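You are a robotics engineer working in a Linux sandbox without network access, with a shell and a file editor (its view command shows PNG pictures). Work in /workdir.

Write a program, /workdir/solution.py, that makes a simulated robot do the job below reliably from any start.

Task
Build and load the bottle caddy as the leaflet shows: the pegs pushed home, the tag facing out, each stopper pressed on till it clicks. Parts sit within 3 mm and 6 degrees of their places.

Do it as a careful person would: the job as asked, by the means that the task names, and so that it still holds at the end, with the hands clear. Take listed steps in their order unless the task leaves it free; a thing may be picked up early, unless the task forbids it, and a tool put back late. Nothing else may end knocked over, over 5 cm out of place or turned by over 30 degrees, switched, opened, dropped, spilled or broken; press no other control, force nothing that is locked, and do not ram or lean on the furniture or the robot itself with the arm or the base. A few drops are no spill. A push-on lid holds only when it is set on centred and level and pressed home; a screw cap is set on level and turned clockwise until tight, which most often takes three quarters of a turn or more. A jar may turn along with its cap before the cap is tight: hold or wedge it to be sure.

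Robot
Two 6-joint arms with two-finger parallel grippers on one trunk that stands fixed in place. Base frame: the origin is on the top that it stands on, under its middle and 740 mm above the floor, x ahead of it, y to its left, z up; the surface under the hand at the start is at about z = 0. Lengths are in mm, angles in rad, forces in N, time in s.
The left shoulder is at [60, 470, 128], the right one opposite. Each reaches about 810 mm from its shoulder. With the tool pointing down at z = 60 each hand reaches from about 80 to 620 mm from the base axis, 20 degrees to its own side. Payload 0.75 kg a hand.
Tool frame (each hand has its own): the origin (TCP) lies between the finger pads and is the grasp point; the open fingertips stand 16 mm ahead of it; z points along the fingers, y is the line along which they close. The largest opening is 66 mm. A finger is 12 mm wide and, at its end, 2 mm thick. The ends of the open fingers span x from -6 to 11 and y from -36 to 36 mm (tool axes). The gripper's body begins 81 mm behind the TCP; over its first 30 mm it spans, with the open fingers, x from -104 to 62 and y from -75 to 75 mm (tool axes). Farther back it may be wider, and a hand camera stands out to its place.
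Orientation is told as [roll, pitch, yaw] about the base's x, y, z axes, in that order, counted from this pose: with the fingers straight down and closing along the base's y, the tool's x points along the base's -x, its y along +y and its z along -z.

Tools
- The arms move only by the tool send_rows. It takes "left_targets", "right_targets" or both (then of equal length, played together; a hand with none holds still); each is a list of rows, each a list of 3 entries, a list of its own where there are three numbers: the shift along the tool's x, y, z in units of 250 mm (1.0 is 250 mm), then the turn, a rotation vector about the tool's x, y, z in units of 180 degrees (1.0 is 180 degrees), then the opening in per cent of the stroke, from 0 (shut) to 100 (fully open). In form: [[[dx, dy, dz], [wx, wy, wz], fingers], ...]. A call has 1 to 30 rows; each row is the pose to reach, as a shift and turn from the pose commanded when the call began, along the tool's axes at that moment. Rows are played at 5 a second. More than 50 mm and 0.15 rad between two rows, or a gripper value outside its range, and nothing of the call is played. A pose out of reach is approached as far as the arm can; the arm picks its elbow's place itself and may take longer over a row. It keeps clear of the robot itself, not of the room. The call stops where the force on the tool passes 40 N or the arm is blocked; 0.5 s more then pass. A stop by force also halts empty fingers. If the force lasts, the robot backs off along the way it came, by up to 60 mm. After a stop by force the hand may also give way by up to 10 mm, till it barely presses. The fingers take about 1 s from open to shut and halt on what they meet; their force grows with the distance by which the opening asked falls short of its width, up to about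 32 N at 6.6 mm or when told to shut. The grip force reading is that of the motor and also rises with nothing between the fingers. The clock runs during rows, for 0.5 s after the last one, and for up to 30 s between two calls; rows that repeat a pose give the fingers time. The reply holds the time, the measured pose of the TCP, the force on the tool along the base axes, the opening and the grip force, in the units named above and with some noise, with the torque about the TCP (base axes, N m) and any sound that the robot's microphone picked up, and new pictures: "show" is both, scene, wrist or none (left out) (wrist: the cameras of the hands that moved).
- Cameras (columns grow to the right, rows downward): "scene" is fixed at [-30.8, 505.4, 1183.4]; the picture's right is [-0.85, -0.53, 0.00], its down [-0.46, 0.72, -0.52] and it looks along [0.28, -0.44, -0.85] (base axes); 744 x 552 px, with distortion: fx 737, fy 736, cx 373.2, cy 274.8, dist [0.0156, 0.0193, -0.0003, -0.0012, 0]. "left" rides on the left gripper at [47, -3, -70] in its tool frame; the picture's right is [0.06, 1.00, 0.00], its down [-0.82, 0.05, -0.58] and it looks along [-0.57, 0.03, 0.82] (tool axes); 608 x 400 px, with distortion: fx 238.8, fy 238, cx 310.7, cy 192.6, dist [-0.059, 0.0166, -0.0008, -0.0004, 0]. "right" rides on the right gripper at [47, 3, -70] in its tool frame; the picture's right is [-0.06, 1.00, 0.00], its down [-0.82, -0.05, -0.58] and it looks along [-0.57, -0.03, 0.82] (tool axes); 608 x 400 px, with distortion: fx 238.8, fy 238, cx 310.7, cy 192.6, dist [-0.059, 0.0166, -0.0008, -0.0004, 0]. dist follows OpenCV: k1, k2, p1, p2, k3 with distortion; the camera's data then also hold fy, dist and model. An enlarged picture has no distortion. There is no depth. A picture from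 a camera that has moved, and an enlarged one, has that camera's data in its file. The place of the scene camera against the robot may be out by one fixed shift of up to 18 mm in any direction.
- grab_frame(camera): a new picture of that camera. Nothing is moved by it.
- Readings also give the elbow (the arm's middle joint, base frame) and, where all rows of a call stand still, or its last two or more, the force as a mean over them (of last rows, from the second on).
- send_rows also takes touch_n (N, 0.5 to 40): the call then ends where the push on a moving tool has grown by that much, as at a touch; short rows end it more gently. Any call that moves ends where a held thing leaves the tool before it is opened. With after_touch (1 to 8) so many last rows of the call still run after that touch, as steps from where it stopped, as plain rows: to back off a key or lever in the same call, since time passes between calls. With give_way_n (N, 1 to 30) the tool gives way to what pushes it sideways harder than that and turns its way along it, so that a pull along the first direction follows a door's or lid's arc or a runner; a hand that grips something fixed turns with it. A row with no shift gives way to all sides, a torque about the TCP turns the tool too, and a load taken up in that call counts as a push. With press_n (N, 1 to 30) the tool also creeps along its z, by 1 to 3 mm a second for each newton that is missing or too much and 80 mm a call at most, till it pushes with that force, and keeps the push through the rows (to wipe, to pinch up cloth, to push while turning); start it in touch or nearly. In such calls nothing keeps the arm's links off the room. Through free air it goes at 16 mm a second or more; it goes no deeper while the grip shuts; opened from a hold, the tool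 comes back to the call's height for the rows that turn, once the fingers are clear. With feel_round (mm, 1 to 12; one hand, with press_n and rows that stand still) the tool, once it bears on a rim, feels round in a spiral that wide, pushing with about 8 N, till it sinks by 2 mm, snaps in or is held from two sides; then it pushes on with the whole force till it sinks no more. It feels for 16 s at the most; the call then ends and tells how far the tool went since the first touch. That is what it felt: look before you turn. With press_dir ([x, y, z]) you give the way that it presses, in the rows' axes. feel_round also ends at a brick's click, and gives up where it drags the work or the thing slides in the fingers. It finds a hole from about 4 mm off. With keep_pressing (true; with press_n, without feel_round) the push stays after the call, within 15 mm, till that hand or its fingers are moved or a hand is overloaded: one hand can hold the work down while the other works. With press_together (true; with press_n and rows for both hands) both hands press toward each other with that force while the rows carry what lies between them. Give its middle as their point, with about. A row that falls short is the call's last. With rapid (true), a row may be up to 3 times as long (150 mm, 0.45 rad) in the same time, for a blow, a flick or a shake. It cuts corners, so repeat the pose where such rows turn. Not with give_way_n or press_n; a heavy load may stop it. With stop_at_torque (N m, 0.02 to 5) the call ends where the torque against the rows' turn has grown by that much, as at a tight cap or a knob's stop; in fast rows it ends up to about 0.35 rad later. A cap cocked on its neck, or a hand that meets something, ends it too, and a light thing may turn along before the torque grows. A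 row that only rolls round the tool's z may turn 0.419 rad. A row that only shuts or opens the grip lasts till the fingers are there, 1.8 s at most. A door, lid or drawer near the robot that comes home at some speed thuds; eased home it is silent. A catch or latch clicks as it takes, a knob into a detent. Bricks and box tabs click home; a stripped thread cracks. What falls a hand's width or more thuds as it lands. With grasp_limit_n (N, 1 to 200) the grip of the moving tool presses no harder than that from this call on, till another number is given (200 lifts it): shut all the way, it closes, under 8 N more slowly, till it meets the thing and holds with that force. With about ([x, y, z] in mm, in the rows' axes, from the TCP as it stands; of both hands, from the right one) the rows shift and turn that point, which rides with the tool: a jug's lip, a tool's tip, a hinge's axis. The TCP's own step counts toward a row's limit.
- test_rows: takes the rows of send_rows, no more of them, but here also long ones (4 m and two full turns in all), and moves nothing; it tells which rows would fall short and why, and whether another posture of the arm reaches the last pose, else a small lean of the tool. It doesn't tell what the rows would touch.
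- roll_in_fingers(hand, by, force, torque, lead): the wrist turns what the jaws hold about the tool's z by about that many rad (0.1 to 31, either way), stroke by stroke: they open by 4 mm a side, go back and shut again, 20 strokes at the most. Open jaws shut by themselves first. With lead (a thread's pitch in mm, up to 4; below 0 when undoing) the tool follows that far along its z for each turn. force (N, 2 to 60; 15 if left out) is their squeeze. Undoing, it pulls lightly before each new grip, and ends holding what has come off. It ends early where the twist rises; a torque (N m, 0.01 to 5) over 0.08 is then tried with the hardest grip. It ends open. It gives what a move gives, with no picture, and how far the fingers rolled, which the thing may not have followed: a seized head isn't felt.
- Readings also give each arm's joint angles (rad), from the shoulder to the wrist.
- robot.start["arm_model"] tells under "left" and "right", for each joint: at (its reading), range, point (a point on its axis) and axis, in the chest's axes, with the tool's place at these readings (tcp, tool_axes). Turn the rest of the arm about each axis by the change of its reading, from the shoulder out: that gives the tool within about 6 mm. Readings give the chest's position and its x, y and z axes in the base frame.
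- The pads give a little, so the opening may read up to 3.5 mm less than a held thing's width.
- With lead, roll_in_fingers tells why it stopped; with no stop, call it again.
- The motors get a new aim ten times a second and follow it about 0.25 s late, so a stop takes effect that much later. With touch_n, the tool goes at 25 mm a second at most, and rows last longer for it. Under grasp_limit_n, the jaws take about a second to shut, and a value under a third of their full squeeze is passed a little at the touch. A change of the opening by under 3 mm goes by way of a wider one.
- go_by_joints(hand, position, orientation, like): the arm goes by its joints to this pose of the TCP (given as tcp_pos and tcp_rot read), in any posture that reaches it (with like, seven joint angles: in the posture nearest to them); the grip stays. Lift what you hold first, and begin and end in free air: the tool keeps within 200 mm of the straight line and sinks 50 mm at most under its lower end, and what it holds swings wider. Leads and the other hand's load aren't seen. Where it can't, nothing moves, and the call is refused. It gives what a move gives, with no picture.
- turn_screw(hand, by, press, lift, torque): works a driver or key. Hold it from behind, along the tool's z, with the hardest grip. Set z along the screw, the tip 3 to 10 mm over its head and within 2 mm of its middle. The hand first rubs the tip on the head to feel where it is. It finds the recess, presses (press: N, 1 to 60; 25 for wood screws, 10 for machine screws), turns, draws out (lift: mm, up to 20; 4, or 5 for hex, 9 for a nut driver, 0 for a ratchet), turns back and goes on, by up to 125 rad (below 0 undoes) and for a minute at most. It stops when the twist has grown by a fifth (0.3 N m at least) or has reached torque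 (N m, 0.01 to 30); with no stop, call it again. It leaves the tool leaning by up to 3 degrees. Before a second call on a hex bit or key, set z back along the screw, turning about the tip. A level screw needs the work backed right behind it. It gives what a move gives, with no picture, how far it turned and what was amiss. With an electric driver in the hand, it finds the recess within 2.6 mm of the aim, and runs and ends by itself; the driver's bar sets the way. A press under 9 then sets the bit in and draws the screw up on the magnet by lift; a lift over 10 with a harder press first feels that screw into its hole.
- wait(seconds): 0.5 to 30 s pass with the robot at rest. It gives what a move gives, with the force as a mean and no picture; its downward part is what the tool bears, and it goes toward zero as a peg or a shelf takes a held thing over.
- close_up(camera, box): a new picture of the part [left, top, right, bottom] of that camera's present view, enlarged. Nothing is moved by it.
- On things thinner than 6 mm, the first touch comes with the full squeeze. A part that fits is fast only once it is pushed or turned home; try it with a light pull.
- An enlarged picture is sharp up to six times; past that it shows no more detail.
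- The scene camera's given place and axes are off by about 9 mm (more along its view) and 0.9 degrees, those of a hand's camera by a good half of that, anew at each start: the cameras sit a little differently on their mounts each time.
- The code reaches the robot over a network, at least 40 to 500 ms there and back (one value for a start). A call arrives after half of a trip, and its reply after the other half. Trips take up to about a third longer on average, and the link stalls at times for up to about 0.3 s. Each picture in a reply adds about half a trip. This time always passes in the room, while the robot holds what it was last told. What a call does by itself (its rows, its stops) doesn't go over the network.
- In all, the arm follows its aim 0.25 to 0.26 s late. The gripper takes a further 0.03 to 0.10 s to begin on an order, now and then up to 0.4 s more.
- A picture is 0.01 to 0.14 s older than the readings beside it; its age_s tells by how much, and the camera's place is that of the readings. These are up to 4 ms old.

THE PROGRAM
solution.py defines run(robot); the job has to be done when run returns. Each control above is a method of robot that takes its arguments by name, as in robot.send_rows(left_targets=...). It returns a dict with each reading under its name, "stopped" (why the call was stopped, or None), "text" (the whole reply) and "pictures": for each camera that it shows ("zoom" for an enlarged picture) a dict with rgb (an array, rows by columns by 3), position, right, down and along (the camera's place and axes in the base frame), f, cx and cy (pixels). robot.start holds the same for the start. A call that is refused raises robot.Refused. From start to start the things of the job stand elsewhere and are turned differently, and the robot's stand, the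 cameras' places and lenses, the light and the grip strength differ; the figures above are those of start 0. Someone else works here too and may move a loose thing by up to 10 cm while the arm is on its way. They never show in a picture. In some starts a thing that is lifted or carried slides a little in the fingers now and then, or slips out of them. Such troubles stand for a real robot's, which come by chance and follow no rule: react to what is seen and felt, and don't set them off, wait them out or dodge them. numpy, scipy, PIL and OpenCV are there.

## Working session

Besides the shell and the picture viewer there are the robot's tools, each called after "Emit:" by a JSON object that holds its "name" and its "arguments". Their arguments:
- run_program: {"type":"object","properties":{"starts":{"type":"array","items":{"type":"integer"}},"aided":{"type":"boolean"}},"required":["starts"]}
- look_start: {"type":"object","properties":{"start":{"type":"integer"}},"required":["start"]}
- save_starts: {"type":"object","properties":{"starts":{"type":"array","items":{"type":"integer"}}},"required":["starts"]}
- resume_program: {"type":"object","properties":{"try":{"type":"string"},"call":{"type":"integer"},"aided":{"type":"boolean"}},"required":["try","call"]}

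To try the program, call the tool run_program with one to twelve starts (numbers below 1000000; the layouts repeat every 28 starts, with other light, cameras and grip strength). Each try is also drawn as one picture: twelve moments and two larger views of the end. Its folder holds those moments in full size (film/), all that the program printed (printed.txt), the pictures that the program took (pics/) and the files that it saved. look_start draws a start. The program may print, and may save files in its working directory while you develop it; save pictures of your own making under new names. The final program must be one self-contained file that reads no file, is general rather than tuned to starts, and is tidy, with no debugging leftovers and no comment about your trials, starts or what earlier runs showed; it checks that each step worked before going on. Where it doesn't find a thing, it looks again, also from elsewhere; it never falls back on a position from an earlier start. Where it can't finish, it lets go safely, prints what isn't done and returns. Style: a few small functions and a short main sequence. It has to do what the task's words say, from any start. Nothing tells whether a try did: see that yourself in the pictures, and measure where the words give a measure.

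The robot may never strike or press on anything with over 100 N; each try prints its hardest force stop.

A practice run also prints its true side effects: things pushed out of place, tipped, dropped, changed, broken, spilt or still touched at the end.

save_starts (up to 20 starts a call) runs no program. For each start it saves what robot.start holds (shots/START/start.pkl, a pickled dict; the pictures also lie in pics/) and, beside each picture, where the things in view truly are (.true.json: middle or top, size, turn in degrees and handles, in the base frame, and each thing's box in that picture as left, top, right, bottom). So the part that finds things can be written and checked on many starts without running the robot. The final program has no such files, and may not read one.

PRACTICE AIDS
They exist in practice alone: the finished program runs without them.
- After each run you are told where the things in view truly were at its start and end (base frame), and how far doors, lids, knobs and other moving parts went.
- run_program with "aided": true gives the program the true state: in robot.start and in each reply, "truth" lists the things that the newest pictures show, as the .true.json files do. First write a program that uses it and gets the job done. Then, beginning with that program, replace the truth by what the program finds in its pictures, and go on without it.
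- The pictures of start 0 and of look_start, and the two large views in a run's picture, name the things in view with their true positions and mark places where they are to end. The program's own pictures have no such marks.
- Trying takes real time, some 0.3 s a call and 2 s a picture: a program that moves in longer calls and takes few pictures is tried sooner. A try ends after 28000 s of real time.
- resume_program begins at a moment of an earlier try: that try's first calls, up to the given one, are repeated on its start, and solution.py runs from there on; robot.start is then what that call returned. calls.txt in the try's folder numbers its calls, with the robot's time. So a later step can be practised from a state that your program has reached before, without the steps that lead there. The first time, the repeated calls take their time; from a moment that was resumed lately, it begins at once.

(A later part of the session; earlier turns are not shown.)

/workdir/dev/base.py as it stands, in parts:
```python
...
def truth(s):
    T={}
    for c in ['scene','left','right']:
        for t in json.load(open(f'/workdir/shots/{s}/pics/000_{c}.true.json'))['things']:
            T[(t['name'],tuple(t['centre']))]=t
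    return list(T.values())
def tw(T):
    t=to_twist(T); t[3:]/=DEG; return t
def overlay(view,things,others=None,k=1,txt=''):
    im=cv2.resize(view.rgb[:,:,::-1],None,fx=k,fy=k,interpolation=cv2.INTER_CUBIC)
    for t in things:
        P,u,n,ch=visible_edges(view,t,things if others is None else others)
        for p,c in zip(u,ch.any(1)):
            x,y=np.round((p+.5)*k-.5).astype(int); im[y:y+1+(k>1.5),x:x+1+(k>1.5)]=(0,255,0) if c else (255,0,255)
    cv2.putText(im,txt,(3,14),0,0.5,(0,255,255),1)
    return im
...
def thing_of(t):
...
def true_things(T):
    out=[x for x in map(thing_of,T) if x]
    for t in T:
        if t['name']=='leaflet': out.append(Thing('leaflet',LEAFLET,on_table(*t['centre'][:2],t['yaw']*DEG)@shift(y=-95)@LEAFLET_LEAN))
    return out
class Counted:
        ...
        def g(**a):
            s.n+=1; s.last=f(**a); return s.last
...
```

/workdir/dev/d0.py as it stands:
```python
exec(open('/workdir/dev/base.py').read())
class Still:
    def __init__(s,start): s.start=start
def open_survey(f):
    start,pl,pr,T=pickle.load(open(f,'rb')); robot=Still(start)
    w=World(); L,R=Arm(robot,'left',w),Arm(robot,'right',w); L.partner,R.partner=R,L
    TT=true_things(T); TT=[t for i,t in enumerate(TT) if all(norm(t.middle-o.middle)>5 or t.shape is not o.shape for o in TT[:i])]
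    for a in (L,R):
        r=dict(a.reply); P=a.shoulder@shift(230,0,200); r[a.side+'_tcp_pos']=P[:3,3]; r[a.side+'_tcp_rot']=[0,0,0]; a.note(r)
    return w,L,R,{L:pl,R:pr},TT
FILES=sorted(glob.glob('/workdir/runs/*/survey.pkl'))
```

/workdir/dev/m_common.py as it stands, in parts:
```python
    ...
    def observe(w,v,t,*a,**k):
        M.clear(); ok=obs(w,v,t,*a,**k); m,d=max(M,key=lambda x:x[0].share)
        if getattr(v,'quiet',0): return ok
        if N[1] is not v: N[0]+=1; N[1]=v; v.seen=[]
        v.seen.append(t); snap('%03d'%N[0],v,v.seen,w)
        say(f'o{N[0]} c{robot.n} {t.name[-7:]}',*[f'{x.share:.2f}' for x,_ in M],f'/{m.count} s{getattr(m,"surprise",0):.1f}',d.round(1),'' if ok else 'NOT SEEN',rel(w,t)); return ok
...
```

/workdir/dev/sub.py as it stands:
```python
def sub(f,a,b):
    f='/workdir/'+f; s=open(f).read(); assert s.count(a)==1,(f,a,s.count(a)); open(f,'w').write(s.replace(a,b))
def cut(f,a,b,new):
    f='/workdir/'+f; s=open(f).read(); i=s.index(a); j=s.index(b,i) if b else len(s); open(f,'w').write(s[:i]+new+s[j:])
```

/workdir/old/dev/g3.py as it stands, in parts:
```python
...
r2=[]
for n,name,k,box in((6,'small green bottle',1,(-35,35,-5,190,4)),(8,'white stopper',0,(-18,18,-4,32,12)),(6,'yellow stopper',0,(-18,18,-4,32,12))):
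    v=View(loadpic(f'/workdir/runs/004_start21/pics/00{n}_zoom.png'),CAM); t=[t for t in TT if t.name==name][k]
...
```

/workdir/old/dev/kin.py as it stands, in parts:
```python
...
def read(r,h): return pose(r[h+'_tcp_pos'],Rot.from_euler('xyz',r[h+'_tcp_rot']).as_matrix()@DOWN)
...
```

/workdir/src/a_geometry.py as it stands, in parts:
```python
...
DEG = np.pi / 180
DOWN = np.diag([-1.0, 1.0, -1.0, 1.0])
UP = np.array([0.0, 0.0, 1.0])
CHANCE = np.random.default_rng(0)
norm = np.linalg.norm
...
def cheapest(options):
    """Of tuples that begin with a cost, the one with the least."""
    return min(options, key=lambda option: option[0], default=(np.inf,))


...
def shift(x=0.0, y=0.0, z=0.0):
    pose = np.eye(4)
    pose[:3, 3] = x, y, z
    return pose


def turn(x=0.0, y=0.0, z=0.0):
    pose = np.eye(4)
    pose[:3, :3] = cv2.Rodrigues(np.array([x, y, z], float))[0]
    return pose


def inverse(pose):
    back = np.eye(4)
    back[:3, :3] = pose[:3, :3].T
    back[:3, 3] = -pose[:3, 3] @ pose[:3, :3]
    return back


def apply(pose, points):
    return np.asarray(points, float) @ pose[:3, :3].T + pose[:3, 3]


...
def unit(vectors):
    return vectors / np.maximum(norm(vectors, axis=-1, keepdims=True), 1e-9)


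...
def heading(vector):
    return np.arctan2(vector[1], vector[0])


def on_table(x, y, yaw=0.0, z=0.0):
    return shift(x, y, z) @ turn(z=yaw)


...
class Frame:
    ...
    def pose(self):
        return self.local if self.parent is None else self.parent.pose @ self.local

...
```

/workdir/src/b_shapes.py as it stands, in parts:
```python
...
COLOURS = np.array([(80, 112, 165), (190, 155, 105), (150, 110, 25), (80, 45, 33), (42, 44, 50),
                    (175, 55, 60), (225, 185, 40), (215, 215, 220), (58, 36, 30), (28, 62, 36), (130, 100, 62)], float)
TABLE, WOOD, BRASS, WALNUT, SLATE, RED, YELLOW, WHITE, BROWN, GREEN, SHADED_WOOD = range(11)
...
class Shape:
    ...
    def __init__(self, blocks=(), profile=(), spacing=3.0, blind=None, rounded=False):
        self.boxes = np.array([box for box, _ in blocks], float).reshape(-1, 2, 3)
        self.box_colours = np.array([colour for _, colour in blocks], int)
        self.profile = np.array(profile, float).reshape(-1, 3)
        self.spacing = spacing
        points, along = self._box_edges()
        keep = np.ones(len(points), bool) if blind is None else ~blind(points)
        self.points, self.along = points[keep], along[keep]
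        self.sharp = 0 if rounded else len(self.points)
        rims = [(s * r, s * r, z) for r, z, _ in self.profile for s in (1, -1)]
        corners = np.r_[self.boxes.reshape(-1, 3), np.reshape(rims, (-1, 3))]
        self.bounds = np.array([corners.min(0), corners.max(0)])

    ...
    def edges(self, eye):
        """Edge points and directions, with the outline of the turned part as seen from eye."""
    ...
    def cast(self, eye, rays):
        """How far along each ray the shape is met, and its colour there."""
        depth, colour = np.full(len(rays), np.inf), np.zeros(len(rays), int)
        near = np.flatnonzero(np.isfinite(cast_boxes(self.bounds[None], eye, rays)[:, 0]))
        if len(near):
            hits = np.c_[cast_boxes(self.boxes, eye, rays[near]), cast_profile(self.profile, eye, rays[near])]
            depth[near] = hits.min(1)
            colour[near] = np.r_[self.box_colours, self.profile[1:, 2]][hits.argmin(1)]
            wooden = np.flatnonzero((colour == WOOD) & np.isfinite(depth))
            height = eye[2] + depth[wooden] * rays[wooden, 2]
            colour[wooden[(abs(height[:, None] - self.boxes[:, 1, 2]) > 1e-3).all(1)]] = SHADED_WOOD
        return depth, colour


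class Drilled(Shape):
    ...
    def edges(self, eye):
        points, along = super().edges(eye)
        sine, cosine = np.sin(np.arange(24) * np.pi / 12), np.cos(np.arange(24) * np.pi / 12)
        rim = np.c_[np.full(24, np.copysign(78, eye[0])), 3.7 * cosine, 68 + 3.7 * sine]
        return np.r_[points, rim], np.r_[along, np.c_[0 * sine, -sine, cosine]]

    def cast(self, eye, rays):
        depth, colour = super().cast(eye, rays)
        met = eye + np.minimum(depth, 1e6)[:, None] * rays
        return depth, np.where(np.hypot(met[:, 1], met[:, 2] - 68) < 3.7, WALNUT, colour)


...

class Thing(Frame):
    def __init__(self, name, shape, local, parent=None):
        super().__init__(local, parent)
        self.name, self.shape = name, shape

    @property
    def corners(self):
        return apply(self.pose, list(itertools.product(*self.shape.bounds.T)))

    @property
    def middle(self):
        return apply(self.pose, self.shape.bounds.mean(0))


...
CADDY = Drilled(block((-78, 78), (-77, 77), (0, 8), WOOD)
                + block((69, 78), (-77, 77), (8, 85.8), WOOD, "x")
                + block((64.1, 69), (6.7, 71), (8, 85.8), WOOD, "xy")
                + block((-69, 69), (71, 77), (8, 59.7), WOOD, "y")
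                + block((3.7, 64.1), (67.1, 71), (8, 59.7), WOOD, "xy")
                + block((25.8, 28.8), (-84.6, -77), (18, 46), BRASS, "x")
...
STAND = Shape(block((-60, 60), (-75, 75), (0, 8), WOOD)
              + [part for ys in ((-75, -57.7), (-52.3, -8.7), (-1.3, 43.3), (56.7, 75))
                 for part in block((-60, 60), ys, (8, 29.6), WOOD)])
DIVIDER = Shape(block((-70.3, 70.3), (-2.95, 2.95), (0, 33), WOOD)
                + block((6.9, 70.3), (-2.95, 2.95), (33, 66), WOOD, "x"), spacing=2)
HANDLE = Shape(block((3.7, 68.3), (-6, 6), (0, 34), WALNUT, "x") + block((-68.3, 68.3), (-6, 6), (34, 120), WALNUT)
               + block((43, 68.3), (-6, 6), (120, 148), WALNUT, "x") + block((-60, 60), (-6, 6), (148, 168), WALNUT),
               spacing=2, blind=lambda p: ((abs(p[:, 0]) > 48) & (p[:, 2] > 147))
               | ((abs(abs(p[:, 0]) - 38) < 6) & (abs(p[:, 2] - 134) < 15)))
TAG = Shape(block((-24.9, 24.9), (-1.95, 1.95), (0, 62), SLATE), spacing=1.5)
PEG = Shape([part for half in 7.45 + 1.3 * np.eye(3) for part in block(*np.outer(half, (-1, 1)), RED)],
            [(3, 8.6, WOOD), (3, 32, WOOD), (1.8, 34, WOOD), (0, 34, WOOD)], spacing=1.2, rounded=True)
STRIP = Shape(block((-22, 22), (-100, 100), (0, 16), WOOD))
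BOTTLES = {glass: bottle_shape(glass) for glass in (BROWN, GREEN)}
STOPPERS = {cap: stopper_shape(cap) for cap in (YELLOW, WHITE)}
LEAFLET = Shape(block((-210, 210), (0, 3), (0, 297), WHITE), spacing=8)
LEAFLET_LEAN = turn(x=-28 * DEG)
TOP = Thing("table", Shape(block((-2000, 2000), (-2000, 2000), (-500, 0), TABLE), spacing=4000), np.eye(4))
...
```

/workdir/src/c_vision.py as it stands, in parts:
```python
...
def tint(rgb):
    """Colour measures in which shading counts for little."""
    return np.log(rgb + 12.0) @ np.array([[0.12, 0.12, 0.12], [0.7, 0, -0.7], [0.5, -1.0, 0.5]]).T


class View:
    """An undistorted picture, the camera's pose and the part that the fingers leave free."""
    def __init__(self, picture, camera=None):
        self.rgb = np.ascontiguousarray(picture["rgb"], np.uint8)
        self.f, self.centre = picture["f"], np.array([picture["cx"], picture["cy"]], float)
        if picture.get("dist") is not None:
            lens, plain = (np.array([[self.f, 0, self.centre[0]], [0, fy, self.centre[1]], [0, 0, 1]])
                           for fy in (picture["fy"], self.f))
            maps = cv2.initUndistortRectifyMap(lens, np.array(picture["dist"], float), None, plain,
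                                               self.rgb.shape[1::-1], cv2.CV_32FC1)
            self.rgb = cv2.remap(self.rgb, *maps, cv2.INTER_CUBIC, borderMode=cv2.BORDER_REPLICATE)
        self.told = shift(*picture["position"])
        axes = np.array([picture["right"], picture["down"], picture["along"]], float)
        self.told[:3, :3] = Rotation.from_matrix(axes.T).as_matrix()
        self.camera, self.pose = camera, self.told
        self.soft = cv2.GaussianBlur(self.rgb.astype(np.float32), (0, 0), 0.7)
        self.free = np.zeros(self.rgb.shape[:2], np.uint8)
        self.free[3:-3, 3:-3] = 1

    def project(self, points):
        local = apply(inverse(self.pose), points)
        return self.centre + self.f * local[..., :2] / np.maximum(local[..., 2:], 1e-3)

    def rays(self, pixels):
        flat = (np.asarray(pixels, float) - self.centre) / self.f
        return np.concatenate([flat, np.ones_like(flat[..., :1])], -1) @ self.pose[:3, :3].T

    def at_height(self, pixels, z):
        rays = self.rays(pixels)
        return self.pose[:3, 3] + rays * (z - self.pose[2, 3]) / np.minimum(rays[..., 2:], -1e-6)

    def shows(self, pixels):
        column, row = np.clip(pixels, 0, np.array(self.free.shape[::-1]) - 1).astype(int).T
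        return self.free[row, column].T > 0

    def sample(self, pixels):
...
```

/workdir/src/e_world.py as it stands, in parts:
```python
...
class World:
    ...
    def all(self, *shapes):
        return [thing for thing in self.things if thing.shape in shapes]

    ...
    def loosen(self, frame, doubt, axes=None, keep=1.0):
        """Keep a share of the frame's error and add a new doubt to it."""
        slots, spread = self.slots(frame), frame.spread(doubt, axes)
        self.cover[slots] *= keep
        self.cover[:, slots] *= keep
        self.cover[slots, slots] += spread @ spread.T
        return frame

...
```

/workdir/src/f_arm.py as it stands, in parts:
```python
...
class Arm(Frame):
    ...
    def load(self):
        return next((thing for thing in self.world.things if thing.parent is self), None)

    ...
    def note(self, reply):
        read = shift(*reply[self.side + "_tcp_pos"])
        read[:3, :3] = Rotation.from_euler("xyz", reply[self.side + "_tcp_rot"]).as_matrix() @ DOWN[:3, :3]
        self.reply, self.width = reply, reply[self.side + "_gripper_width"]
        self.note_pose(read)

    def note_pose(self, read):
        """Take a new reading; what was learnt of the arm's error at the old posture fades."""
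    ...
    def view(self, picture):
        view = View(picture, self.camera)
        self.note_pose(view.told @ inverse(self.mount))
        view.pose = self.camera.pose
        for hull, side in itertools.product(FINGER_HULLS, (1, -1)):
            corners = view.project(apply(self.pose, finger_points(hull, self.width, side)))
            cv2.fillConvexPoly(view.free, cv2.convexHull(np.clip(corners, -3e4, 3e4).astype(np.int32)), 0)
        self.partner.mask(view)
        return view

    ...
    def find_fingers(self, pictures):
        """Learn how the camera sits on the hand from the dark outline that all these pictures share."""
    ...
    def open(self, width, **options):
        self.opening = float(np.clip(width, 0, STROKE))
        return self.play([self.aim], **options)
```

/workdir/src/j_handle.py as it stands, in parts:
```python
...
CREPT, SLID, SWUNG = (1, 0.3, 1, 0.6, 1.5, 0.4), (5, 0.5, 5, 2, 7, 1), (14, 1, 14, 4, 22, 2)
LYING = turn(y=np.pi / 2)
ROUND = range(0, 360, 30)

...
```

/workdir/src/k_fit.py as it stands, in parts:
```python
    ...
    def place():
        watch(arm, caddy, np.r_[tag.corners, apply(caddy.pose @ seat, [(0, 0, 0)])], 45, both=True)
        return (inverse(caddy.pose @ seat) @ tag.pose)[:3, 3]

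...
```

```bash
cd /workdir && cat > dev/d3.py <<'E'
exec(open('/workdir/dev/d0.py').read())
extra={}
for f in FILES:
    start,pl,pr,T=pickle.load(open(f,'rb')); extra[int(f.split('start')[1].split('/')[0])%28]=T
for s in range(28):
    raw=extra.get(s) or truth(s); T=true_things(raw); g=lambda S:[t for t in T if t.shape is S]
    print(s,len(T),'c',[round(heading(c.pose[:3,0])/DEG) for c in g(CADDY)+g(STAND)],[abs(tw(inverse(st.pose)@t.pose)[[0,5]]).max().round() for st in g(STAND) for S in (HANDLE,DIVIDER,TAG) for t in g(S)].count(0),[(*t.pose[:2,3].round().astype(int).tolist(),round(heading(t.pose[:3,0])/DEG)) for t in g(LEAFLET)],[(t['name'][:14],*np.round(t['centre']).astype(int).tolist()) for t in raw if not thing_of(t) and t['name']!='leaflet'])
E
python3 dev/d3.py
```

```text
0 16 c [67, -88] 2 [(543, 11, -91)] []
1 17 c [178, -98] 3 [(380, 136, -80)] [('thermometer bl', 238, 775, 33), ('dial thermomet', 238, 775, 43)]
2 17 c [-97, -96] 2 [(389, 3, -89)] [('dial thermomet', 238, 775, 43)]
3 16 c [-108, -84] 1 [] [('dial thermomet', 338, 775, 43)]
4 16 c [121, -89] 1 [] []
5 16 c [-97] 0 [(497, 90, -90)] []
6 16 c [81, -87] 3 [] []
7 16 c [-116, -88] 3 [] [('dial thermomet', 338, 775, 43), ('thermometer bl', 338, 775, 33)]
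8 16 c [-129, -110] 1 [] []
9 16 c [93, -61] 0 [(533, 59, -87)] []
10 16 c [-168, -98] 3 [(491, 3, -88)] []
11 15 c [-93, -70] 3 [(502, 158, -89)] []
12 16 c [-118, -92] 0 [] []
13 17 c [-97, -118] 1 [(523, 142, -91)] [('dial thermomet', 338, 775, 43)]
14 16 c [145, -54] 2 [] [('dial thermomet', 338, 725, 43), ('thermometer bl', 338, 725, 33)]
15 16 c [-165, -104] 3 [] []
16 17 c [-100, -100] 3 [(474, 76, -86)] [('dial thermomet', 288, 775, 43)]
17 15 c [77] 0 [] [('dial thermomet', 288, 725, 43)]
18 16 c [90, -128] 2 [(449, 6, -90)] []
19 16 c [6, -93] 3 [] []
20 16 c [-108, -109] 1 [(543, 26, -90)] []
21 17 c [37, -81] 1 [(497, 90, -90)] []
22 16 c [-78, -93] 1 [] [('dial thermomet', 338, 775, 43), ('thermometer bl', 338, 775, 33)]
23 16 c [-138, -78] 2 [] [('dial thermomet', 338, 775, 43), ('thermometer bl', 338, 775, 33)]
24 16 c [-150] 0 [(529, 20, -89)] []
25 16 c [115, -62] 2 [] []
26 16 c [-75, -85] 2 [] []
27 16 c [-174, -88] 1 [] []
```

```bash
cd /workdir && cat > dev/d3.py <<'E'
exec(open('/workdir/dev/d0.py').read())
ims=[]
for k in (0,1,3,7,8,9):
    start,pl,pr,T=pickle.load(open(FILES[k],'rb')); ims.append(pl[-1]['rgb'][:260,:,::-1].copy()); cv2.putText(ims[-1],FILES[k][14:-11],(3,14),0,.5,(0,0,255))
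cv2.imwrite('v/a.png',np.vstack([np.hstack(ims[i:i+2]) for i in (0,2,4)]))
E
rm -f v/a.png; python3 dev/d3.py
```

```text
(no output)
```

View /workdir/v/a.png

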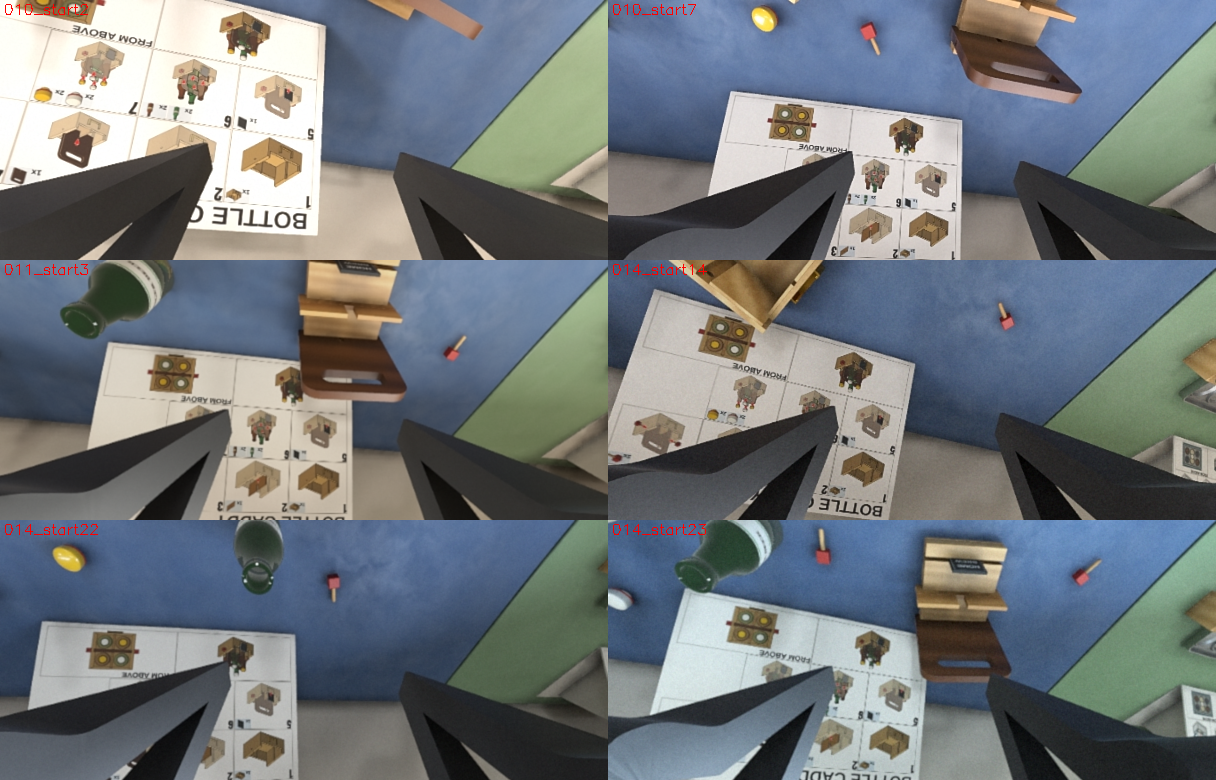

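```bash
cd /workdir && cat > src/h_find.py <<'E'


# ---------------------------------------------------------------- finding things by their colours

TINTS = np.array([[(-25, -12, -5), (14, 12, 5)], [(-20, 50, -17), (30, 95, -4)], [(-50, 68, -45), (5, 150, -16)],
                  [(-48, 38, -3), (5, 90, 10)], [(-48, 17, -6), (-5, 38, 3)], [(-40, 40, 15), (15, 120, 55)],
                  [(-18, 42, -60), (30, 140, -15)], [(-7, 24, -10), (35, 53, 2)], [(-48, 38, -3), (-8, 85, 10)],
                  [(-48, 20, -50), (-5, 45, -7)], [(-32, 52, -18), (25, 100, -4)]]) / 100
WAYS = np.array([(turn(z=2.4 * k) @ turn(y=np.arccos(1 - (k + 0.5) / 60)))[:3, 2] for k in range(120)])
LYING = turn(y=np.pi / 2)
RESTS = {PEG: [shift(z=9) @ LYING], LEAFLET: [LEAFLET_LEAN],
         **dict.fromkeys(STOPPERS.values(), [np.eye(4), shift(z=28) @ DOWN, shift(z=14) @ LYING])}
SPOTTED = (5, 5, 0.2, 0.1, 0.1, 6)


def within_table(spots):
    return (abs(spots[..., 0] - 330) < 350) & (abs(spots[..., 1]) < 620)


def colour_votes(view, known):
    """For each pixel and each of the kit's colours, how it speaks for a new thing of that colour being there."""
    if view.fits is None:
        tints = tint(view.soft)
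        view.inside = within_table(view.at_height(np.dstack(np.indices(view.free.shape)[::-1]), 0)) & (view.free > 0)
        table = tints[view.inside] if view.inside.any() else tints[0]
        tints = (tints - np.median(table[table[:, 1] <= np.percentile(table[:, 1], 35)], axis=0))[:, :, None]
        view.fits = ((tints > TINTS[:, 0]) & (tints < TINTS[:, 1])).all(3)
    votes = np.where(view.fits, 3, -1 - 2 * view.fits[..., TABLE, None]).astype(np.int8)
    votes[..., TABLE] = -3 * (view.inside & ~view.fits[..., TABLE])
    votes[view.free == 0] = 0
    for thing in known:
        points = apply(thing.pose, thing.shape.edges(np.zeros(3))[0])
        points = points[apply(inverse(view.pose), points)[:, 2] > 20]
        if len(points) and thing is not TOP:
            hull = cv2.fillConvexPoly(0 * view.free, cv2.convexHull(view.project(points).astype(np.int32)), 1)
            rows, columns = np.nonzero(cv2.dilate(hull, np.ones((5, 5))))
            own = view.fits[rows, columns][:, thing.shape.colours].any(1)
            votes[rows[own], columns[own]] = votes[rows, columns, TABLE] = 0
    return votes


class Sketch:
    """A thing with what is on it, as points of its colours and of the table round it, seen from all sides."""

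    def __init__(self, family):
        corners = apply(inverse(family[0].pose), np.concatenate([thing.corners for thing in family]))
        self.middle, self.sizes = (corners.min(0) + corners.max(0)) / 2, np.ptp(corners, axis=0)
        self.points, self.colours = (np.array(column) for column in zip(*(self.from_side(family, way) for way in WAYS)))

    def from_side(self, family, way):
        across, pose = unit(np.cross(way, UP)), family[0].pose
        grid = (np.indices((36, 36)).reshape(2, -1).T / 35 - 0.5) * 1.25 * norm(self.sizes)
        eye, rays = self.middle + 500 * way, grid @ [across, np.cross(way, across)] - 500 * way
        depth, colours = cast_things(family, apply(pose, eye), rays @ pose[:3, :3].T)
        off, nearest = ndimage.distance_transform_edt(np.isinf(depth).reshape(36, 36), return_indices=True)
        points = eye + rays * depth.reshape(36, 36)[tuple(nearest)].reshape(-1, 1)
        shares = np.isfinite(depth) / np.sqrt(np.bincount(colours)[colours])
        picks = np.r_[np.searchsorted(np.cumsum(shares), np.linspace(0.004, 0.996, 120) * shares.sum()),
                      CHANCE.choice(np.flatnonzero((off > 1.2) & (off < 2.5)), 40)]
        return points[picks], colours[picks]

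    def ballots(self, view, votes, poses):
        """For each pose, the votes of the pixels that the points fall on."""
        seen = inverse(view.pose) @ poses
        spin, origin = seen[:, :3, :3], seen[:, None, :3, 3]
        sides = ((-origin @ spin - self.middle)[:, 0] @ WAYS.T).argmax(1)
        local = self.points[sides] @ np.swapaxes(spin, 1, 2) + origin
        pixels = view.centre + 0.5 + view.f * local[..., :2] / np.maximum(local[..., 2:], 1e-3)
        pixels = np.clip(pixels, 0, np.array(view.free.shape[::-1]) - 1).astype(int)
        return votes[pixels[..., 1], pixels[..., 0], self.colours[sides]]

    def climb(self, view, votes, poses, brood):
        """The best score, 1 at most, and the pose that has it near one of these poses."""
        for scale in (1, 0.8, 0.6, 0.4, 0.2, 0):
            scores = self.ballots(view, votes, poses).sum(1) / 360
            poses = np.repeat(poses[np.argsort(-scores, kind="stable")[:brood // 12]], max(12, brood // len(poses)), 0)
            steps = CHANCE.normal(size=(len(poses), 3)) * scale * (np.arange(len(poses)) > 0)[:, None]
            middles = poses[:, :2, :3] @ self.middle + poses[:, :2, 3] + steps[:, :2] * np.median(self.sizes) / 7
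            poses[:, :3, :3] = Rotation.from_rotvec(steps[:, 2:] * 9 * DEG * UP).as_matrix() @ poses[:, :3, :3]
            poses[:, :2, 3] = middles - poses[:, :2, :3] @ self.middle
        return scores.max(), poses[0]

    def seeds(self, view, votes, rests):
        """Poses on the table that put the thing over pixels of its colours."""
        pixels = [np.argwhere(votes[..., colour] > 0)[:, ::-1] for colour in np.unique(self.colours)]
        pixels = np.concatenate([CHANCE.permutation(found)[:400] for found in pixels])
        spots = view.at_height(pixels, CHANCE.uniform(0, 2 * apply(rests[0], self.middle)[2], (len(pixels), 1)))
        rests = [shift(*-apply(rest, self.middle)[:2]) @ rest for rest in rests]
        return np.array([on_table(x, y, CHANCE.uniform(-np.pi, np.pi)) @ rest
                         for (x, y, _), rest in zip(spots[within_table(spots)], itertools.cycle(rests))])


def find(world, views, family):
    """Look in the views for a thing with what is on it, and enter it in the world; tells whether it was found."""
    thing, sketch = family[0], Sketch(family)
    polls = [(view, colour_votes(view.recalled(), [other for other in world.things if other not in family]))
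             for view in views]
    guesses = [sketch.climb(view, votes, seeds, 300) for view, votes in polls
               for seeds in [sketch.seeds(view, votes, RESTS.get(thing.shape, [np.eye(4)]))] if len(seeds)]
    poses = [pose for _, pose in sorted(guesses, key=lambda guess: -guess[0])[:5]]
    poses += [pose @ turn(z=k * np.pi / 2) for pose in poses[:1] for k in (1, 2, 3) if thing.shape in (CADDY, STAND)]
    tallies = [sorted([(*sketch.climb(view, votes, pose[None], 96), view) for view, votes in polls],
                      key=lambda sighting: -sighting[0]) for pose in poses]
    cost, *tally = cheapest((-sum(score * abs(score) for score, _, _ in tally), *tally) for tally in tallies)
    find.last = cost, [round(s, 2) for s, _, _ in tally]  #DEBUG
    if cost > -0.25:
        return False
    world.place(thing, tally[0][1], SPOTTED)
    world.things += [part for part in family if part not in world.things]
    for score, _, view in tally:
        if score > 0.25:
            world.observe(view.recalled(), thing)
    return True


def kit(world):
    """The things to look for, the large ones first, each with what is on it."""
    stand = Thing("stand", STAND, np.eye(4))
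    boards = [world.loosen(Thing(name, shape, shift(0, y, 8), stand), (1.5, 0.7, 0.2, 1.5, 0.2, 0.5))
              for name, shape, y in (("handle", HANDLE, 50), ("divider", DIVIDER, -5), ("tag", TAG, -55))]
    singles = ([("caddy", CADDY), ("leaflet", LEAFLET)]
               + 2 * [("green bottle", BOTTLES[GREEN]), ("brown bottle", BOTTLES[BROWN])] + [("block", STRIP)]
               + 2 * [("yellow stopper", STOPPERS[YELLOW]), ("white stopper", STOPPERS[WHITE])] + 2 * [("peg", PEG)])
    return [[stand] + boards] + [[Thing(name, shape, np.eye(4))] for name, shape in singles]
E
cat > /tmp/e.py <<'E'
exec(open('/workdir/dev/sub.py').read())
sub('src/c_vision.py','''        rays = self.rays(pixels)
        depth, colour = np.full(len(rays), np.inf), np.full(len(rays), TABLE)
        for thing in things:
            far, paint = thing.shape.cast(apply(inverse(thing.pose), self.pose[:3, 3]), rays @ thing.pose[:3, :3])
            colour, depth = np.where(far < depth, paint, colour), np.minimum(far, depth)
        return depth, colour
''','''        return cast_things(things, self.pose[:3, 3], self.rays(pixels))
''')
sub('src/c_vision.py','''        self.free[3:-3, 3:-3] = 1

''','''        self.free[3:-3, 3:-3] = 1
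        self.fits = self.inside = None

    def recalled(self):
        """Put the camera, in thought, where it was for this view."""
        arm = self.camera.parent
        if arm is not None:
            arm.note_pose(self.told @ inverse(arm.mount))
        self.pose = self.camera.pose
        return self

''')
sub('src/b_shapes.py','''class Thing(Frame):''','''def cast_things(things, eye, rays):
    depth, colour = np.full(len(rays), np.inf), np.full(len(rays), TABLE)
    for thing in things:
        far, paint = thing.shape.cast(apply(inverse(thing.pose), eye), rays @ thing.pose[:3, :3])
        colour, depth = np.where(far < depth, paint, colour), np.minimum(far, depth)
    return depth, colour


class Thing(Frame):''')
sub('src/b_shapes.py','''        self.box_colours = np.array([colour for _, colour in blocks], int)
        self.profile = np.array(profile, float).reshape(-1, 3)
''','''        self.profile = np.array(profile, float).reshape(-1, 3)
        self.colours = np.r_[[colour for _, colour in blocks], self.profile[1:, 2]].astype(int)
''')
sub('src/b_shapes.py','np.r_[self.box_colours, self.profile[1:, 2]][hits','self.colours[hits')
sub('src/f_arm.py','''        view = View(picture, self.camera)
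        self.note_pose(view.told @ inverse(self.mount))
        view.pose = self.camera.pose
''','''        view = View(picture, self.camera).recalled()
''')
sub('src/j_handle.py','LYING = turn(y=np.pi / 2)\n','')
E
python3 /tmp/e.py; cat > dev/d4.py <<'E'
exec(open('/workdir/dev/d0.py').read())
def errors(w,TT):
    out=[]
    for t in w.things[5:]:
        C=[o for o in TT if o.shape is t.shape]
        if not C: continue
        o=min(C,key=lambda o:norm(o.middle-t.middle)); a=np.arccos(np.clip(o.pose[:3,2]@t.pose[:3,2],-1,1))/DEG if len(t.shape.profile) else norm(tw(inverse(o.pose)@t.pose)[3:])
        out.append((t.name,norm(o.middle-t.middle),a))
    return out
for k in map(int,sys.argv[1:]):
    f=FILES[k]; w,L,R,pics,TT=open_survey(f); t0=time.time(); views=[]
    for a in (L,R):
        a.find_fingers(pics[a]); views+=[a.view(p) for p in pics[a]]; a.note(a.reply)
    log=[]
    for fam in kit(w):
        ok=find(w,views,fam); log.append('%s %.1f%s'%(fam[0].name[:5],-find.last[0],'' if ok else ' MISSING'))
    print(f[18:-11],'%.0fs'%(time.time()-t0),*log); print('    ',*['%s %.0f/%.0f'%(n[:3],d,a) for n,d,a in errors(w,TT)],flush=True)
E
python3 dev/d4.py 0 1 & python3 dev/d4.py 6 7; wait
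```

```text
/workdir/src/h_find.py:67: RuntimeWarning: invalid value encountered in matmul
  local = self.points[sides] @ np.swapaxes(spin, 1, 2) + origin
/workdir/src/h_find.py:69: RuntimeWarning: invalid value encountered in cast
  pixels = np.clip(pixels, 0, np.array(view.free.shape[::-1]) - 1).astype(int)
Traceback (most recent call last):
  File "/workdir/dev/d4.py", line 16, in <module>
    ok=find(w,views,fam); log.append('%s %.1f%s'%(fam[0].name[:5],-find.last[0],'' if ok else ' MISSING'))
  File "/workdir/src/h_find.py", line 98, in find
    guesses = [sketch.climb(view, votes, seeds, 300) for view, votes in polls
               ~~~~~~~~~~~~^^^^^^^^^^^^^^^^^^^^^^^^^
  File "/workdir/src/h_find.py", line 75, in climb
    scores = self.ballots(view, votes, poses).sum(1) / 360
             ~~~~~~~~~~~~^^^^^^^^^^^^^^^^^^^^
  File "/workdir/src/h_find.py", line 70, in ballots
    return votes[pixels[..., 1], pixels[..., 0], self.colours[sides]]
           ~~~~~^^^^^^^^^^^^^^^^^^^^^^^^^^^^^^^^^^^^^^^^^^^^^^^^^^^^^
IndexError: index -9223372036854775808 is out of bounds for axis 0 with size 400
/workdir/src/h_find.py:67: RuntimeWarning: invalid value encountered in matmul
  local = self.points[sides] @ np.swapaxes(spin, 1, 2) + origin
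/workdir/src/h_find.py:69: RuntimeWarning: invalid value encountered in cast
  pixels = np.clip(pixels, 0, np.array(view.free.shape[::-1]) - 1).astype(int)
Traceback (most recent call last):
  File "/workdir/dev/d4.py", line 16, in <module>
    ok=find(w,views,fam); log.append('%s %.1f%s'%(fam[0].name[:5],-find.last[0],'' if ok else ' MISSING'))
  File "/workdir/src/h_find.py", line 98, in find
    guesses = [sketch.climb(view, votes, seeds, 300) for view, votes in polls
               ~~~~~~~~~~~~^^^^^^^^^^^^^^^^^^^^^^^^^
  File "/workdir/src/h_find.py", line 75, in climb
    scores = self.ballots(view, votes, poses).sum(1) / 360
             ~~~~~~~~~~~~^^^^^^^^^^^^^^^^^^^^
  File "/workdir/src/h_find.py", line 70, in ballots
    return votes[pixels[..., 1], pixels[..., 0], self.colours[sides]]
           ~~~~~^^^^^^^^^^^^^^^^^^^^^^^^^^^^^^^^^^^^^^^^^^^^^^^^^^^^^
IndexError: index -9223372036854775808 is out of bounds for axis 0 with size 400
```

```bash
cd /workdir && sed -i 's/(36, 36)/(37, 37)/g; s#\.T / 35 - 0.5#.T / 36 - 0.5#' src/h_find.py; python3 dev/d4.py 0 1 & python3 dev/d4.py 6 7; wait
```

```text
start2 22s stand 3.9 caddy 6.4 leafl 6.4 green 4.1 brown 5.3 green 3.0 brown 2.4 block 3.7 yello 1.4 white 3.5 yello 0.5 white 2.7 peg 1.0 peg 0.5
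     sta 3/1 han 3/1 div 3/1 tag 4/1 cad 1/1 lea 404/82 gre 2/0 bro 1/0 gre 4/0 bro 2/0 blo 380/9 yel 4/0 whi 658/90 yel 4/0 whi 628/0 peg 5/1 peg 19/75
start13 23s stand 4.7 caddy 6.3 leafl 5.7 green 4.3 brown 4.6 green 3.1 brown 4.2 block 5.3 yello 2.2 white 5.1 yello 0.0 MISSING white 4.7 peg 2.5 peg 2.2
     sta 6/0 han 6/0 div 6/0 tag 7/0 cad 5/1 lea 227/140 gre 5/0 bro 4/0 gre 4/0 bro 4/0 blo 4/179 yel 4/0 whi 263/90 whi 247/90 peg 6/0 peg 6/0
start7 25s stand 4.5 caddy 8.1 leafl 6.0 green 4.8 brown 6.4 green 3.1 brown 5.4 block 4.3 yello 2.3 white 2.3 yello 1.3 white 2.3 peg 2.3 peg 1.6
     sta 4/1 han 5/1 div 4/1 tag 5/1 cad 2/0 gre 2/0 bro 1/0 gre 1/0 bro 1/0 blo 2/0 yel 2/0 whi 188/0 yel 1/0 whi 773/90 peg 3/1 peg 5/1
start14 29s stand 5.5 caddy 6.3 leafl 5.1 green 5.9 brown 6.1 green 3.5 brown 4.4 block 2.2 yello 1.3 white 3.6 yello 1.1 white 3.3 peg 1.4 peg 1.2
     sta 3/1 han 3/1 div 3/1 tag 2/1 cad 3/0 gre 5/0 bro 2/0 gre 5/0 bro 2/0 blo 308/6 yel 2/0 whi 582/90 yel 3/0 whi 436/0 peg 5/0 peg 377/179
```

```bash
cd /workdir && cat > dev/d5.py <<'E'
exec(open('/workdir/dev/d0.py').read())
w,L,R,pics,TT=open_survey(FILES[int(sys.argv[1])]); views=[]
for a in (L,R):
    a.find_fingers(pics[a]); views+=[a.view(p) for p in pics[a]]; a.note(a.reply)
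ims=[]
for k in map(int,sys.argv[2:]):
    v=views[k]; colour_votes(v.recalled(),[])
    im=np.where(v.fits.any(2)[...,None],COLOURS[v.fits.argmax(2)],(255,0,255))*np.where(v.inside,1,.6)[...,None]*v.free[...,None]
    ims.append(np.hstack([v.rgb,im.astype(np.uint8)])[:330,:,::-1])
cv2.imwrite('v/a.png',np.vstack(ims))
E
rm -f v/a.png; python3 dev/d5.py 0 3 4 8
```

```text
(no output)
```

View /workdir/v/a.png

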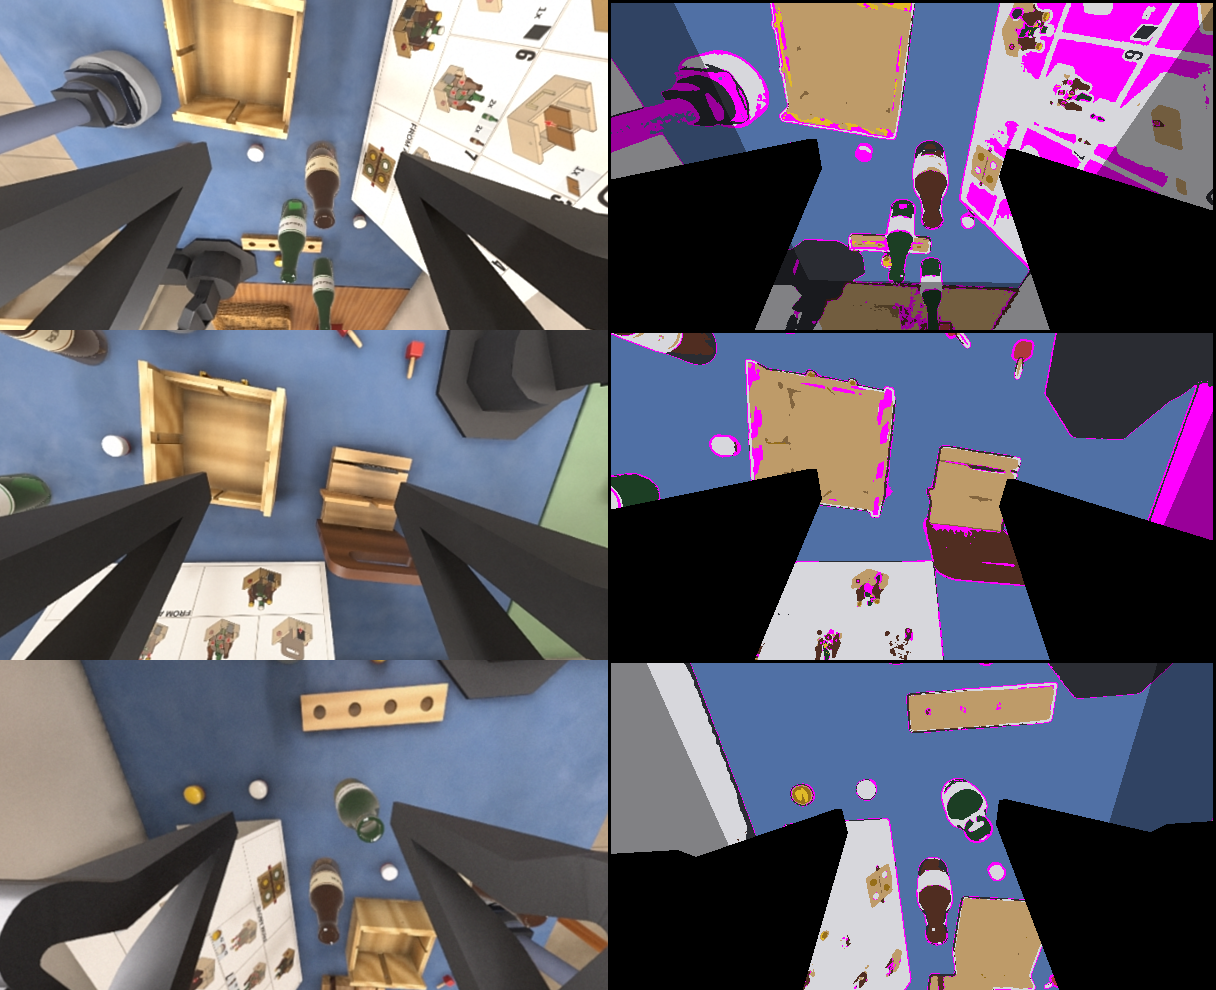

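```bash
cd /workdir && cat > /tmp/e.py <<'E'
exec(open('/workdir/dev/sub.py').read())
f='src/h_find.py'
cut(f,'TINTS = ','WAYS = ','''TINTS = np.array([[(-25, -12, -5), (14, 12, 5)], [(-20, 42, -20), (35, 95, -4)], [(-50, 68, -45), (5, 150, -16)],
                  [(-48, 38, -3), (5, 90, 10)], [(-48, 17, -6), (-5, 38, 3)], [(-40, 35, 13), (20, 120, 60)],
                  [(-18, 30, -60), (35, 140, -14)], [(-7, 17, -10), (40, 53, 2)], [(-48, 38, -3), (-8, 85, 10)],
                  [(-48, 20, -50), (-5, 45, -7)], [(-32, 48, -20), (30, 100, -4)]]) / 100
''')
cut(f,'def colour_votes','class Sketch','''def colour_fits(view):
    """Which of the kit's colours each pixel within the table's outline could be; the table's blue is the standard."""
    tints = tint(view.soft)
    near = within_table(view.at_height(np.dstack(np.indices(view.free.shape)[::-1]), 0)) & (view.free > 0)
    table = tints[near] if near.any() else tints[0]
    tints = (tints - np.median(table[table[:, 1] <= np.percentile(table[:, 1], 35)], axis=0))[:, :, None]
    fits = ((tints > TINTS[:, 0]) & (tints < TINTS[:, 1])).all(3)
    blue = np.argwhere(ndimage.binary_opening(fits[..., TABLE] & near, iterations=3))
    return fits, covered(view, blue[:, ::-1]) * view.free


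def covered(view, pixels):
    blank = np.zeros_like(view.free)
    return cv2.fillConvexPoly(blank, cv2.convexHull(pixels.astype(np.int32)), 1) if len(pixels) else blank


def colour_votes(view, known):
    """For each pixel and colour, how it speaks for a thing that isn't yet known and would show that colour there."""
    fits, inside = view.fits = view.fits or colour_fits(view)
    votes = fits.astype(np.int8) - fits[..., TABLE, None]
    votes[..., TABLE] = -2 * ~fits[..., TABLE]
    votes[inside == 0] = 0
    for thing in known:
        points = apply(thing.pose, thing.shape.edges(np.zeros(3))[0])
        pixels = view.project(points[apply(inverse(view.pose), points)[:, 2] > 20])
        rows, columns = np.nonzero(cv2.dilate(covered(view, pixels), np.ones((5, 5))))
        own = fits[rows, columns][:, thing.shape.colours].any(1)
        votes[rows[own], columns[own]] = votes[rows, columns, TABLE] = 0
    return votes


''')
cut(f,'    def seeds','def find','''    def seeds(self, view, votes, rests, known):
        """Poses on the table, not behind known things, that put the thing over pixels of its colours."""
        pixels = [np.argwhere(votes[..., colour] > 0)[:, ::-1] for colour in np.unique(self.colours)]
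        pixels = np.concatenate([CHANCE.permutation(found)[:400] for found in pixels])
        spots = view.at_height(pixels, CHANCE.uniform(0, 2 * apply(rests[0], self.middle)[2], (len(pixels), 1)))
        spots = spots[within_table(spots) & (view.cast(pixels, known)[0] > apply(inverse(view.pose), spots)[:, 2] + 15)]
        rests = [shift(*-apply(rest, self.middle)[:2]) @ rest for rest in rests]
        return np.array([on_table(x, y, CHANCE.uniform(-np.pi, np.pi)) @ rest
                         for (x, y, _), rest in zip(spots, itertools.cycle(rests))])


''')
sub(f,'.sum(1) / 360','.sum(1) / 120')
cut(f,'    polls = ','    poses = [pose for','''    known = [other for other in world.things if other not in (TOP, *family)]
    polls = [(view, colour_votes(view.recalled(), known)) for view in views]
    guesses = [sketch.climb(view, votes, seeds, 300) for view, votes in polls
               for seeds in [sketch.seeds(view, votes, RESTS.get(thing.shape, [np.eye(4)]), known)] if len(seeds)]
''')
sub('src/c_vision.py','self.fits = self.inside = None','self.fits = None')
E
python3 /tmp/e.py; python3 dev/d4.py 0 1 2 3 5 > /tmp/a & python3 dev/d4.py 6 7 8 9 10; wait; cat /tmp/a
```

```text
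start13 31s stand 4.9 caddy 7.0 leafl 2.0 green 4.6 brown 5.2 green 2.0 brown 4.8 block 5.8 yello 2.3 white 4.1 yello 0.6 white 1.6 peg 2.3 peg 0.6
     sta 6/0 han 6/0 div 5/0 tag 6/0 cad 3/180 lea 89/165 gre 4/0 bro 4/0 gre 3/0 bro 4/0 blo 3/0 yel 3/0 whi 3/0 yel 315/90 whi 2/0 peg 5/0 peg 166/98
start14 30s stand 5.8 caddy 7.1 leafl 2.4 green 5.3 brown 6.8 green 1.7 brown 4.5 block 3.1 yello 1.4 white 4.7 yello 1.4 white 3.7 peg 1.7 peg 1.7
     sta 3/1 han 3/1 div 3/1 tag 3/1 cad 2/0 gre 5/0 bro 1/0 gre 4/0 bro 2/0 blo 2/0 yel 2/0 whi 1/0 yel 2/0 whi 2/0 peg 4/0 peg 5/0
start22 28s stand 4.0 caddy 7.7 leafl 2.2 green 7.9 brown 6.3 green 1.3 brown 4.7 block 4.7 yello 1.9 white 4.8 yello 1.7 white 3.0 peg 2.0 peg 1.3
     sta 6/1 han 6/1 div 6/1 tag 5/1 cad 2/0 gre 3/0 bro 1/0 gre 2/0 bro 1/0 blo 1/0 yel 0/0 whi 1/0 yel 1/0 whi 262/0 peg 5/1 peg 6/1
start23 30s stand 4.7 caddy 8.6 leafl 1.6 green 6.6 brown 6.3 green 3.3 brown 2.4 block 5.1 yello 2.3 white 4.5 yello 0.9 white 2.4 peg 1.9 peg 1.1
     sta 4/1 han 5/1 div 4/1 tag 4/1 cad 2/1 gre 3/0 bro 2/0 gre 3/0 bro 2/0 blo 3/0 yel 1/0 whi 2/0 yel 2/0 whi 440/0 peg 4/0 peg 4/0
start29 28s stand 3.3 caddy 8.4 leafl 3.0 green 5.8 brown 4.2 green 1.5 brown 3.4 block 4.5 yello 1.6 white 6.5 yello 1.5 white 3.0 peg 2.5 peg 2.2
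     sta 6/0 han 5/0 div 6/0 tag 6/0 cad 3/1 lea 142/180 gre 2/0 bro 2/0 gre 3/0 bro 2/0 blo 3/179 yel 2/0 whi 0/0 yel 1/0 whi 2/0 peg 5/2 peg 3/1
start2 30s stand 4.0 caddy 7.3 leafl 2.8 green 4.4 brown 6.1 green 1.6 brown 1.7 block 3.0 yello 1.8 white 4.4 yello 1.2 white 3.3 peg 1.1 peg 1.0
     sta 4/1 han 3/1 div 4/1 tag 4/1 cad 1/1 lea 5/168 gre 2/0 bro 1/0 gre 4/0 bro 2/0 blo 3/0 yel 4/0 whi 1/0 yel 4/0 whi 2/0 peg 5/1 peg 6/1
start7 32s stand 5.0 caddy 8.3 leafl 2.1 green 4.8 brown 6.5 green 1.5 brown 5.6 block 4.9 yello 2.5 white 3.5 yello 1.7 white 3.0 peg 2.3 peg 1.7
     sta 3/1 han 3/1 div 3/1 tag 3/1 cad 1/0 gre 2/0 bro 1/0 gre 2/0 bro 0/0 blo 2/180 yel 1/0 whi 1/0 yel 1/0 whi 207/0 peg 2/1 peg 5/0
start16 32s stand 3.2 caddy 7.5 leafl 3.0 green 1.7 brown 6.5 green 1.0 brown 2.9 block 4.5 yello 2.0 white 3.1 yello 1.5 white 3.0 peg 1.2 peg 1.3
     sta 1/0 han 1/0 div 1/0 tag 1/0 cad 1/0 lea 56/173 gre 4/0 bro 2/0 gre 336/0 bro 1/0 blo 3/0 yel 0/0 whi 2/0 yel 1/0 whi 2/0 peg 3/0 peg 3/0
start3 29s stand 4.8 caddy 8.4 leafl 1.3 green 7.8 brown 2.5 green 1.8 brown 1.4 block 5.8 yello 2.3 white 6.0 yello 1.9 white 2.7 peg 1.7 peg 0.8
     sta 4/0 han 4/0 div 4/0 tag 4/0 cad 3/1 gre 3/0 bro 4/0 gre 4/0 bro 4/0 blo 3/0 yel 3/0 whi 4/0 yel 4/0 whi 4/0 peg 3/1 peg 3/1
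start1 33s stand 3.4 caddy 8.3 leafl 2.8 green 6.0 brown 4.8 green 1.7 brown 3.4 block 5.1 yello 1.7 white 6.7 yello 1.8 white 3.2 peg 2.9 peg 2.7
     sta 5/0 han 5/0 div 5/0 tag 5/0 cad 2/1 lea 72/180 gre 1/0 bro 1/0 gre 3/0 bro 2/0 blo 2/0 yel 1/0 whi 1/0 yel 2/0 whi 2/0 peg 4/1 peg 3/1
```

```bash
cd /workdir && cat > /tmp/e.py <<'E'
exec(open('/workdir/dev/sub.py').read())
f='src/h_find.py'
cut(f,'RESTS = ','SPOTTED','''TURNED = np.array([turn(z=2.4 * k) for k in range(60)])
RESTS = {PEG: TURNED @ shift(z=9) @ LYING, LEAFLET: [turn(z=yaw * DEG) @ LEAFLET_LEAN for yaw in range(-110, -69, 5)],
         **dict.fromkeys(STOPPERS.values(), TURNED @ (20 * [np.eye(4), shift(z=28) @ DOWN, shift(z=14) @ LYING]))}
''')
cut(f,'        rests = [shift(*-apply','def find','''        return np.array([shift(*(spot - apply(rest, self.middle))[:2]) @ rest
                         for spot, rest in zip(spots, itertools.cycle(rests))])


''')
sub(f,'RESTS.get(thing.shape, [np.eye(4)])','RESTS.get(thing.shape, TURNED)')
sub('dev/d4.py',"flush=True)","""flush=True)
    ims=[]
    for v in views: ims.append(overlay(v.recalled(),w.things[5:],w.things)[:300])
    cv2.imwrite(f'v/s{k}.png',np.vstack([np.hstack([ims[i],ims[i+7]]) for i in range(7)]))""")
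E
python3 /tmp/e.py; python3 dev/d4.py 1 2 > /tmp/a & python3 dev/d4.py 6 8; wait; cat /tmp/a
```

```text
start13 31s stand 4.9 caddy 7.0 leafl 0.4 green 4.7 brown 5.2 green 2.1 brown 4.9 block 5.8 yello 2.4 white 4.3 yello 0.6 white 2.3 peg 2.5 peg 0.1 MISSING
     sta 6/0 han 6/0 div 5/0 tag 6/0 cad 3/180 lea 6/0 gre 4/0 bro 4/0 gre 3/0 bro 4/0 blo 3/0 yel 3/0 whi 4/0 yel 315/90 whi 466/0 peg 5/0
start22 30s stand 3.9 caddy 7.7 leafl 0.3 green 8.2 brown 6.0 green 1.4 brown 4.6 block 4.8 yello 2.0 white 4.8 yello 1.7 white 3.0 peg 2.1 peg 1.2
     sta 2/1 han 2/1 div 1/1 tag 1/1 cad 2/0 gre 4/0 bro 2/0 gre 3/0 bro 1/0 blo 3/0 yel 2/0 whi 1/0 yel 3/0 whi 261/0 peg 5/1 peg 5/1
start7 30s stand 5.0 caddy 8.4 leafl 0.4 green 4.9 brown 6.8 green 1.5 brown 5.6 block 4.8 yello 2.5 white 3.3 yello 1.6 white 2.8 peg 2.5 peg 1.7
     sta 5/1 han 5/1 div 5/1 tag 6/1 cad 2/0 gre 2/0 bro 1/0 gre 1/0 bro 1/0 blo 2/180 yel 3/0 whi 2/0 yel 1/0 whi 1/0 peg 4/1 peg 6/0
start16 24s stand 3.0 caddy 7.4 leafl 0.9 green 1.5 brown 6.6 green 1.0 brown 2.8 block 4.5 yello 2.2 white 3.1 yello 1.4 white 3.0 peg 1.5 peg 1.2
     sta 2/0 han 2/0 div 2/0 tag 2/0 cad 1/0 lea 2/0 gre 4/0 bro 2/0 gre 336/0 bro 1/0 blo 3/0 yel 0/0 whi 2/0 yel 2/0 whi 2/0 peg 3/0 peg 2/0
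```

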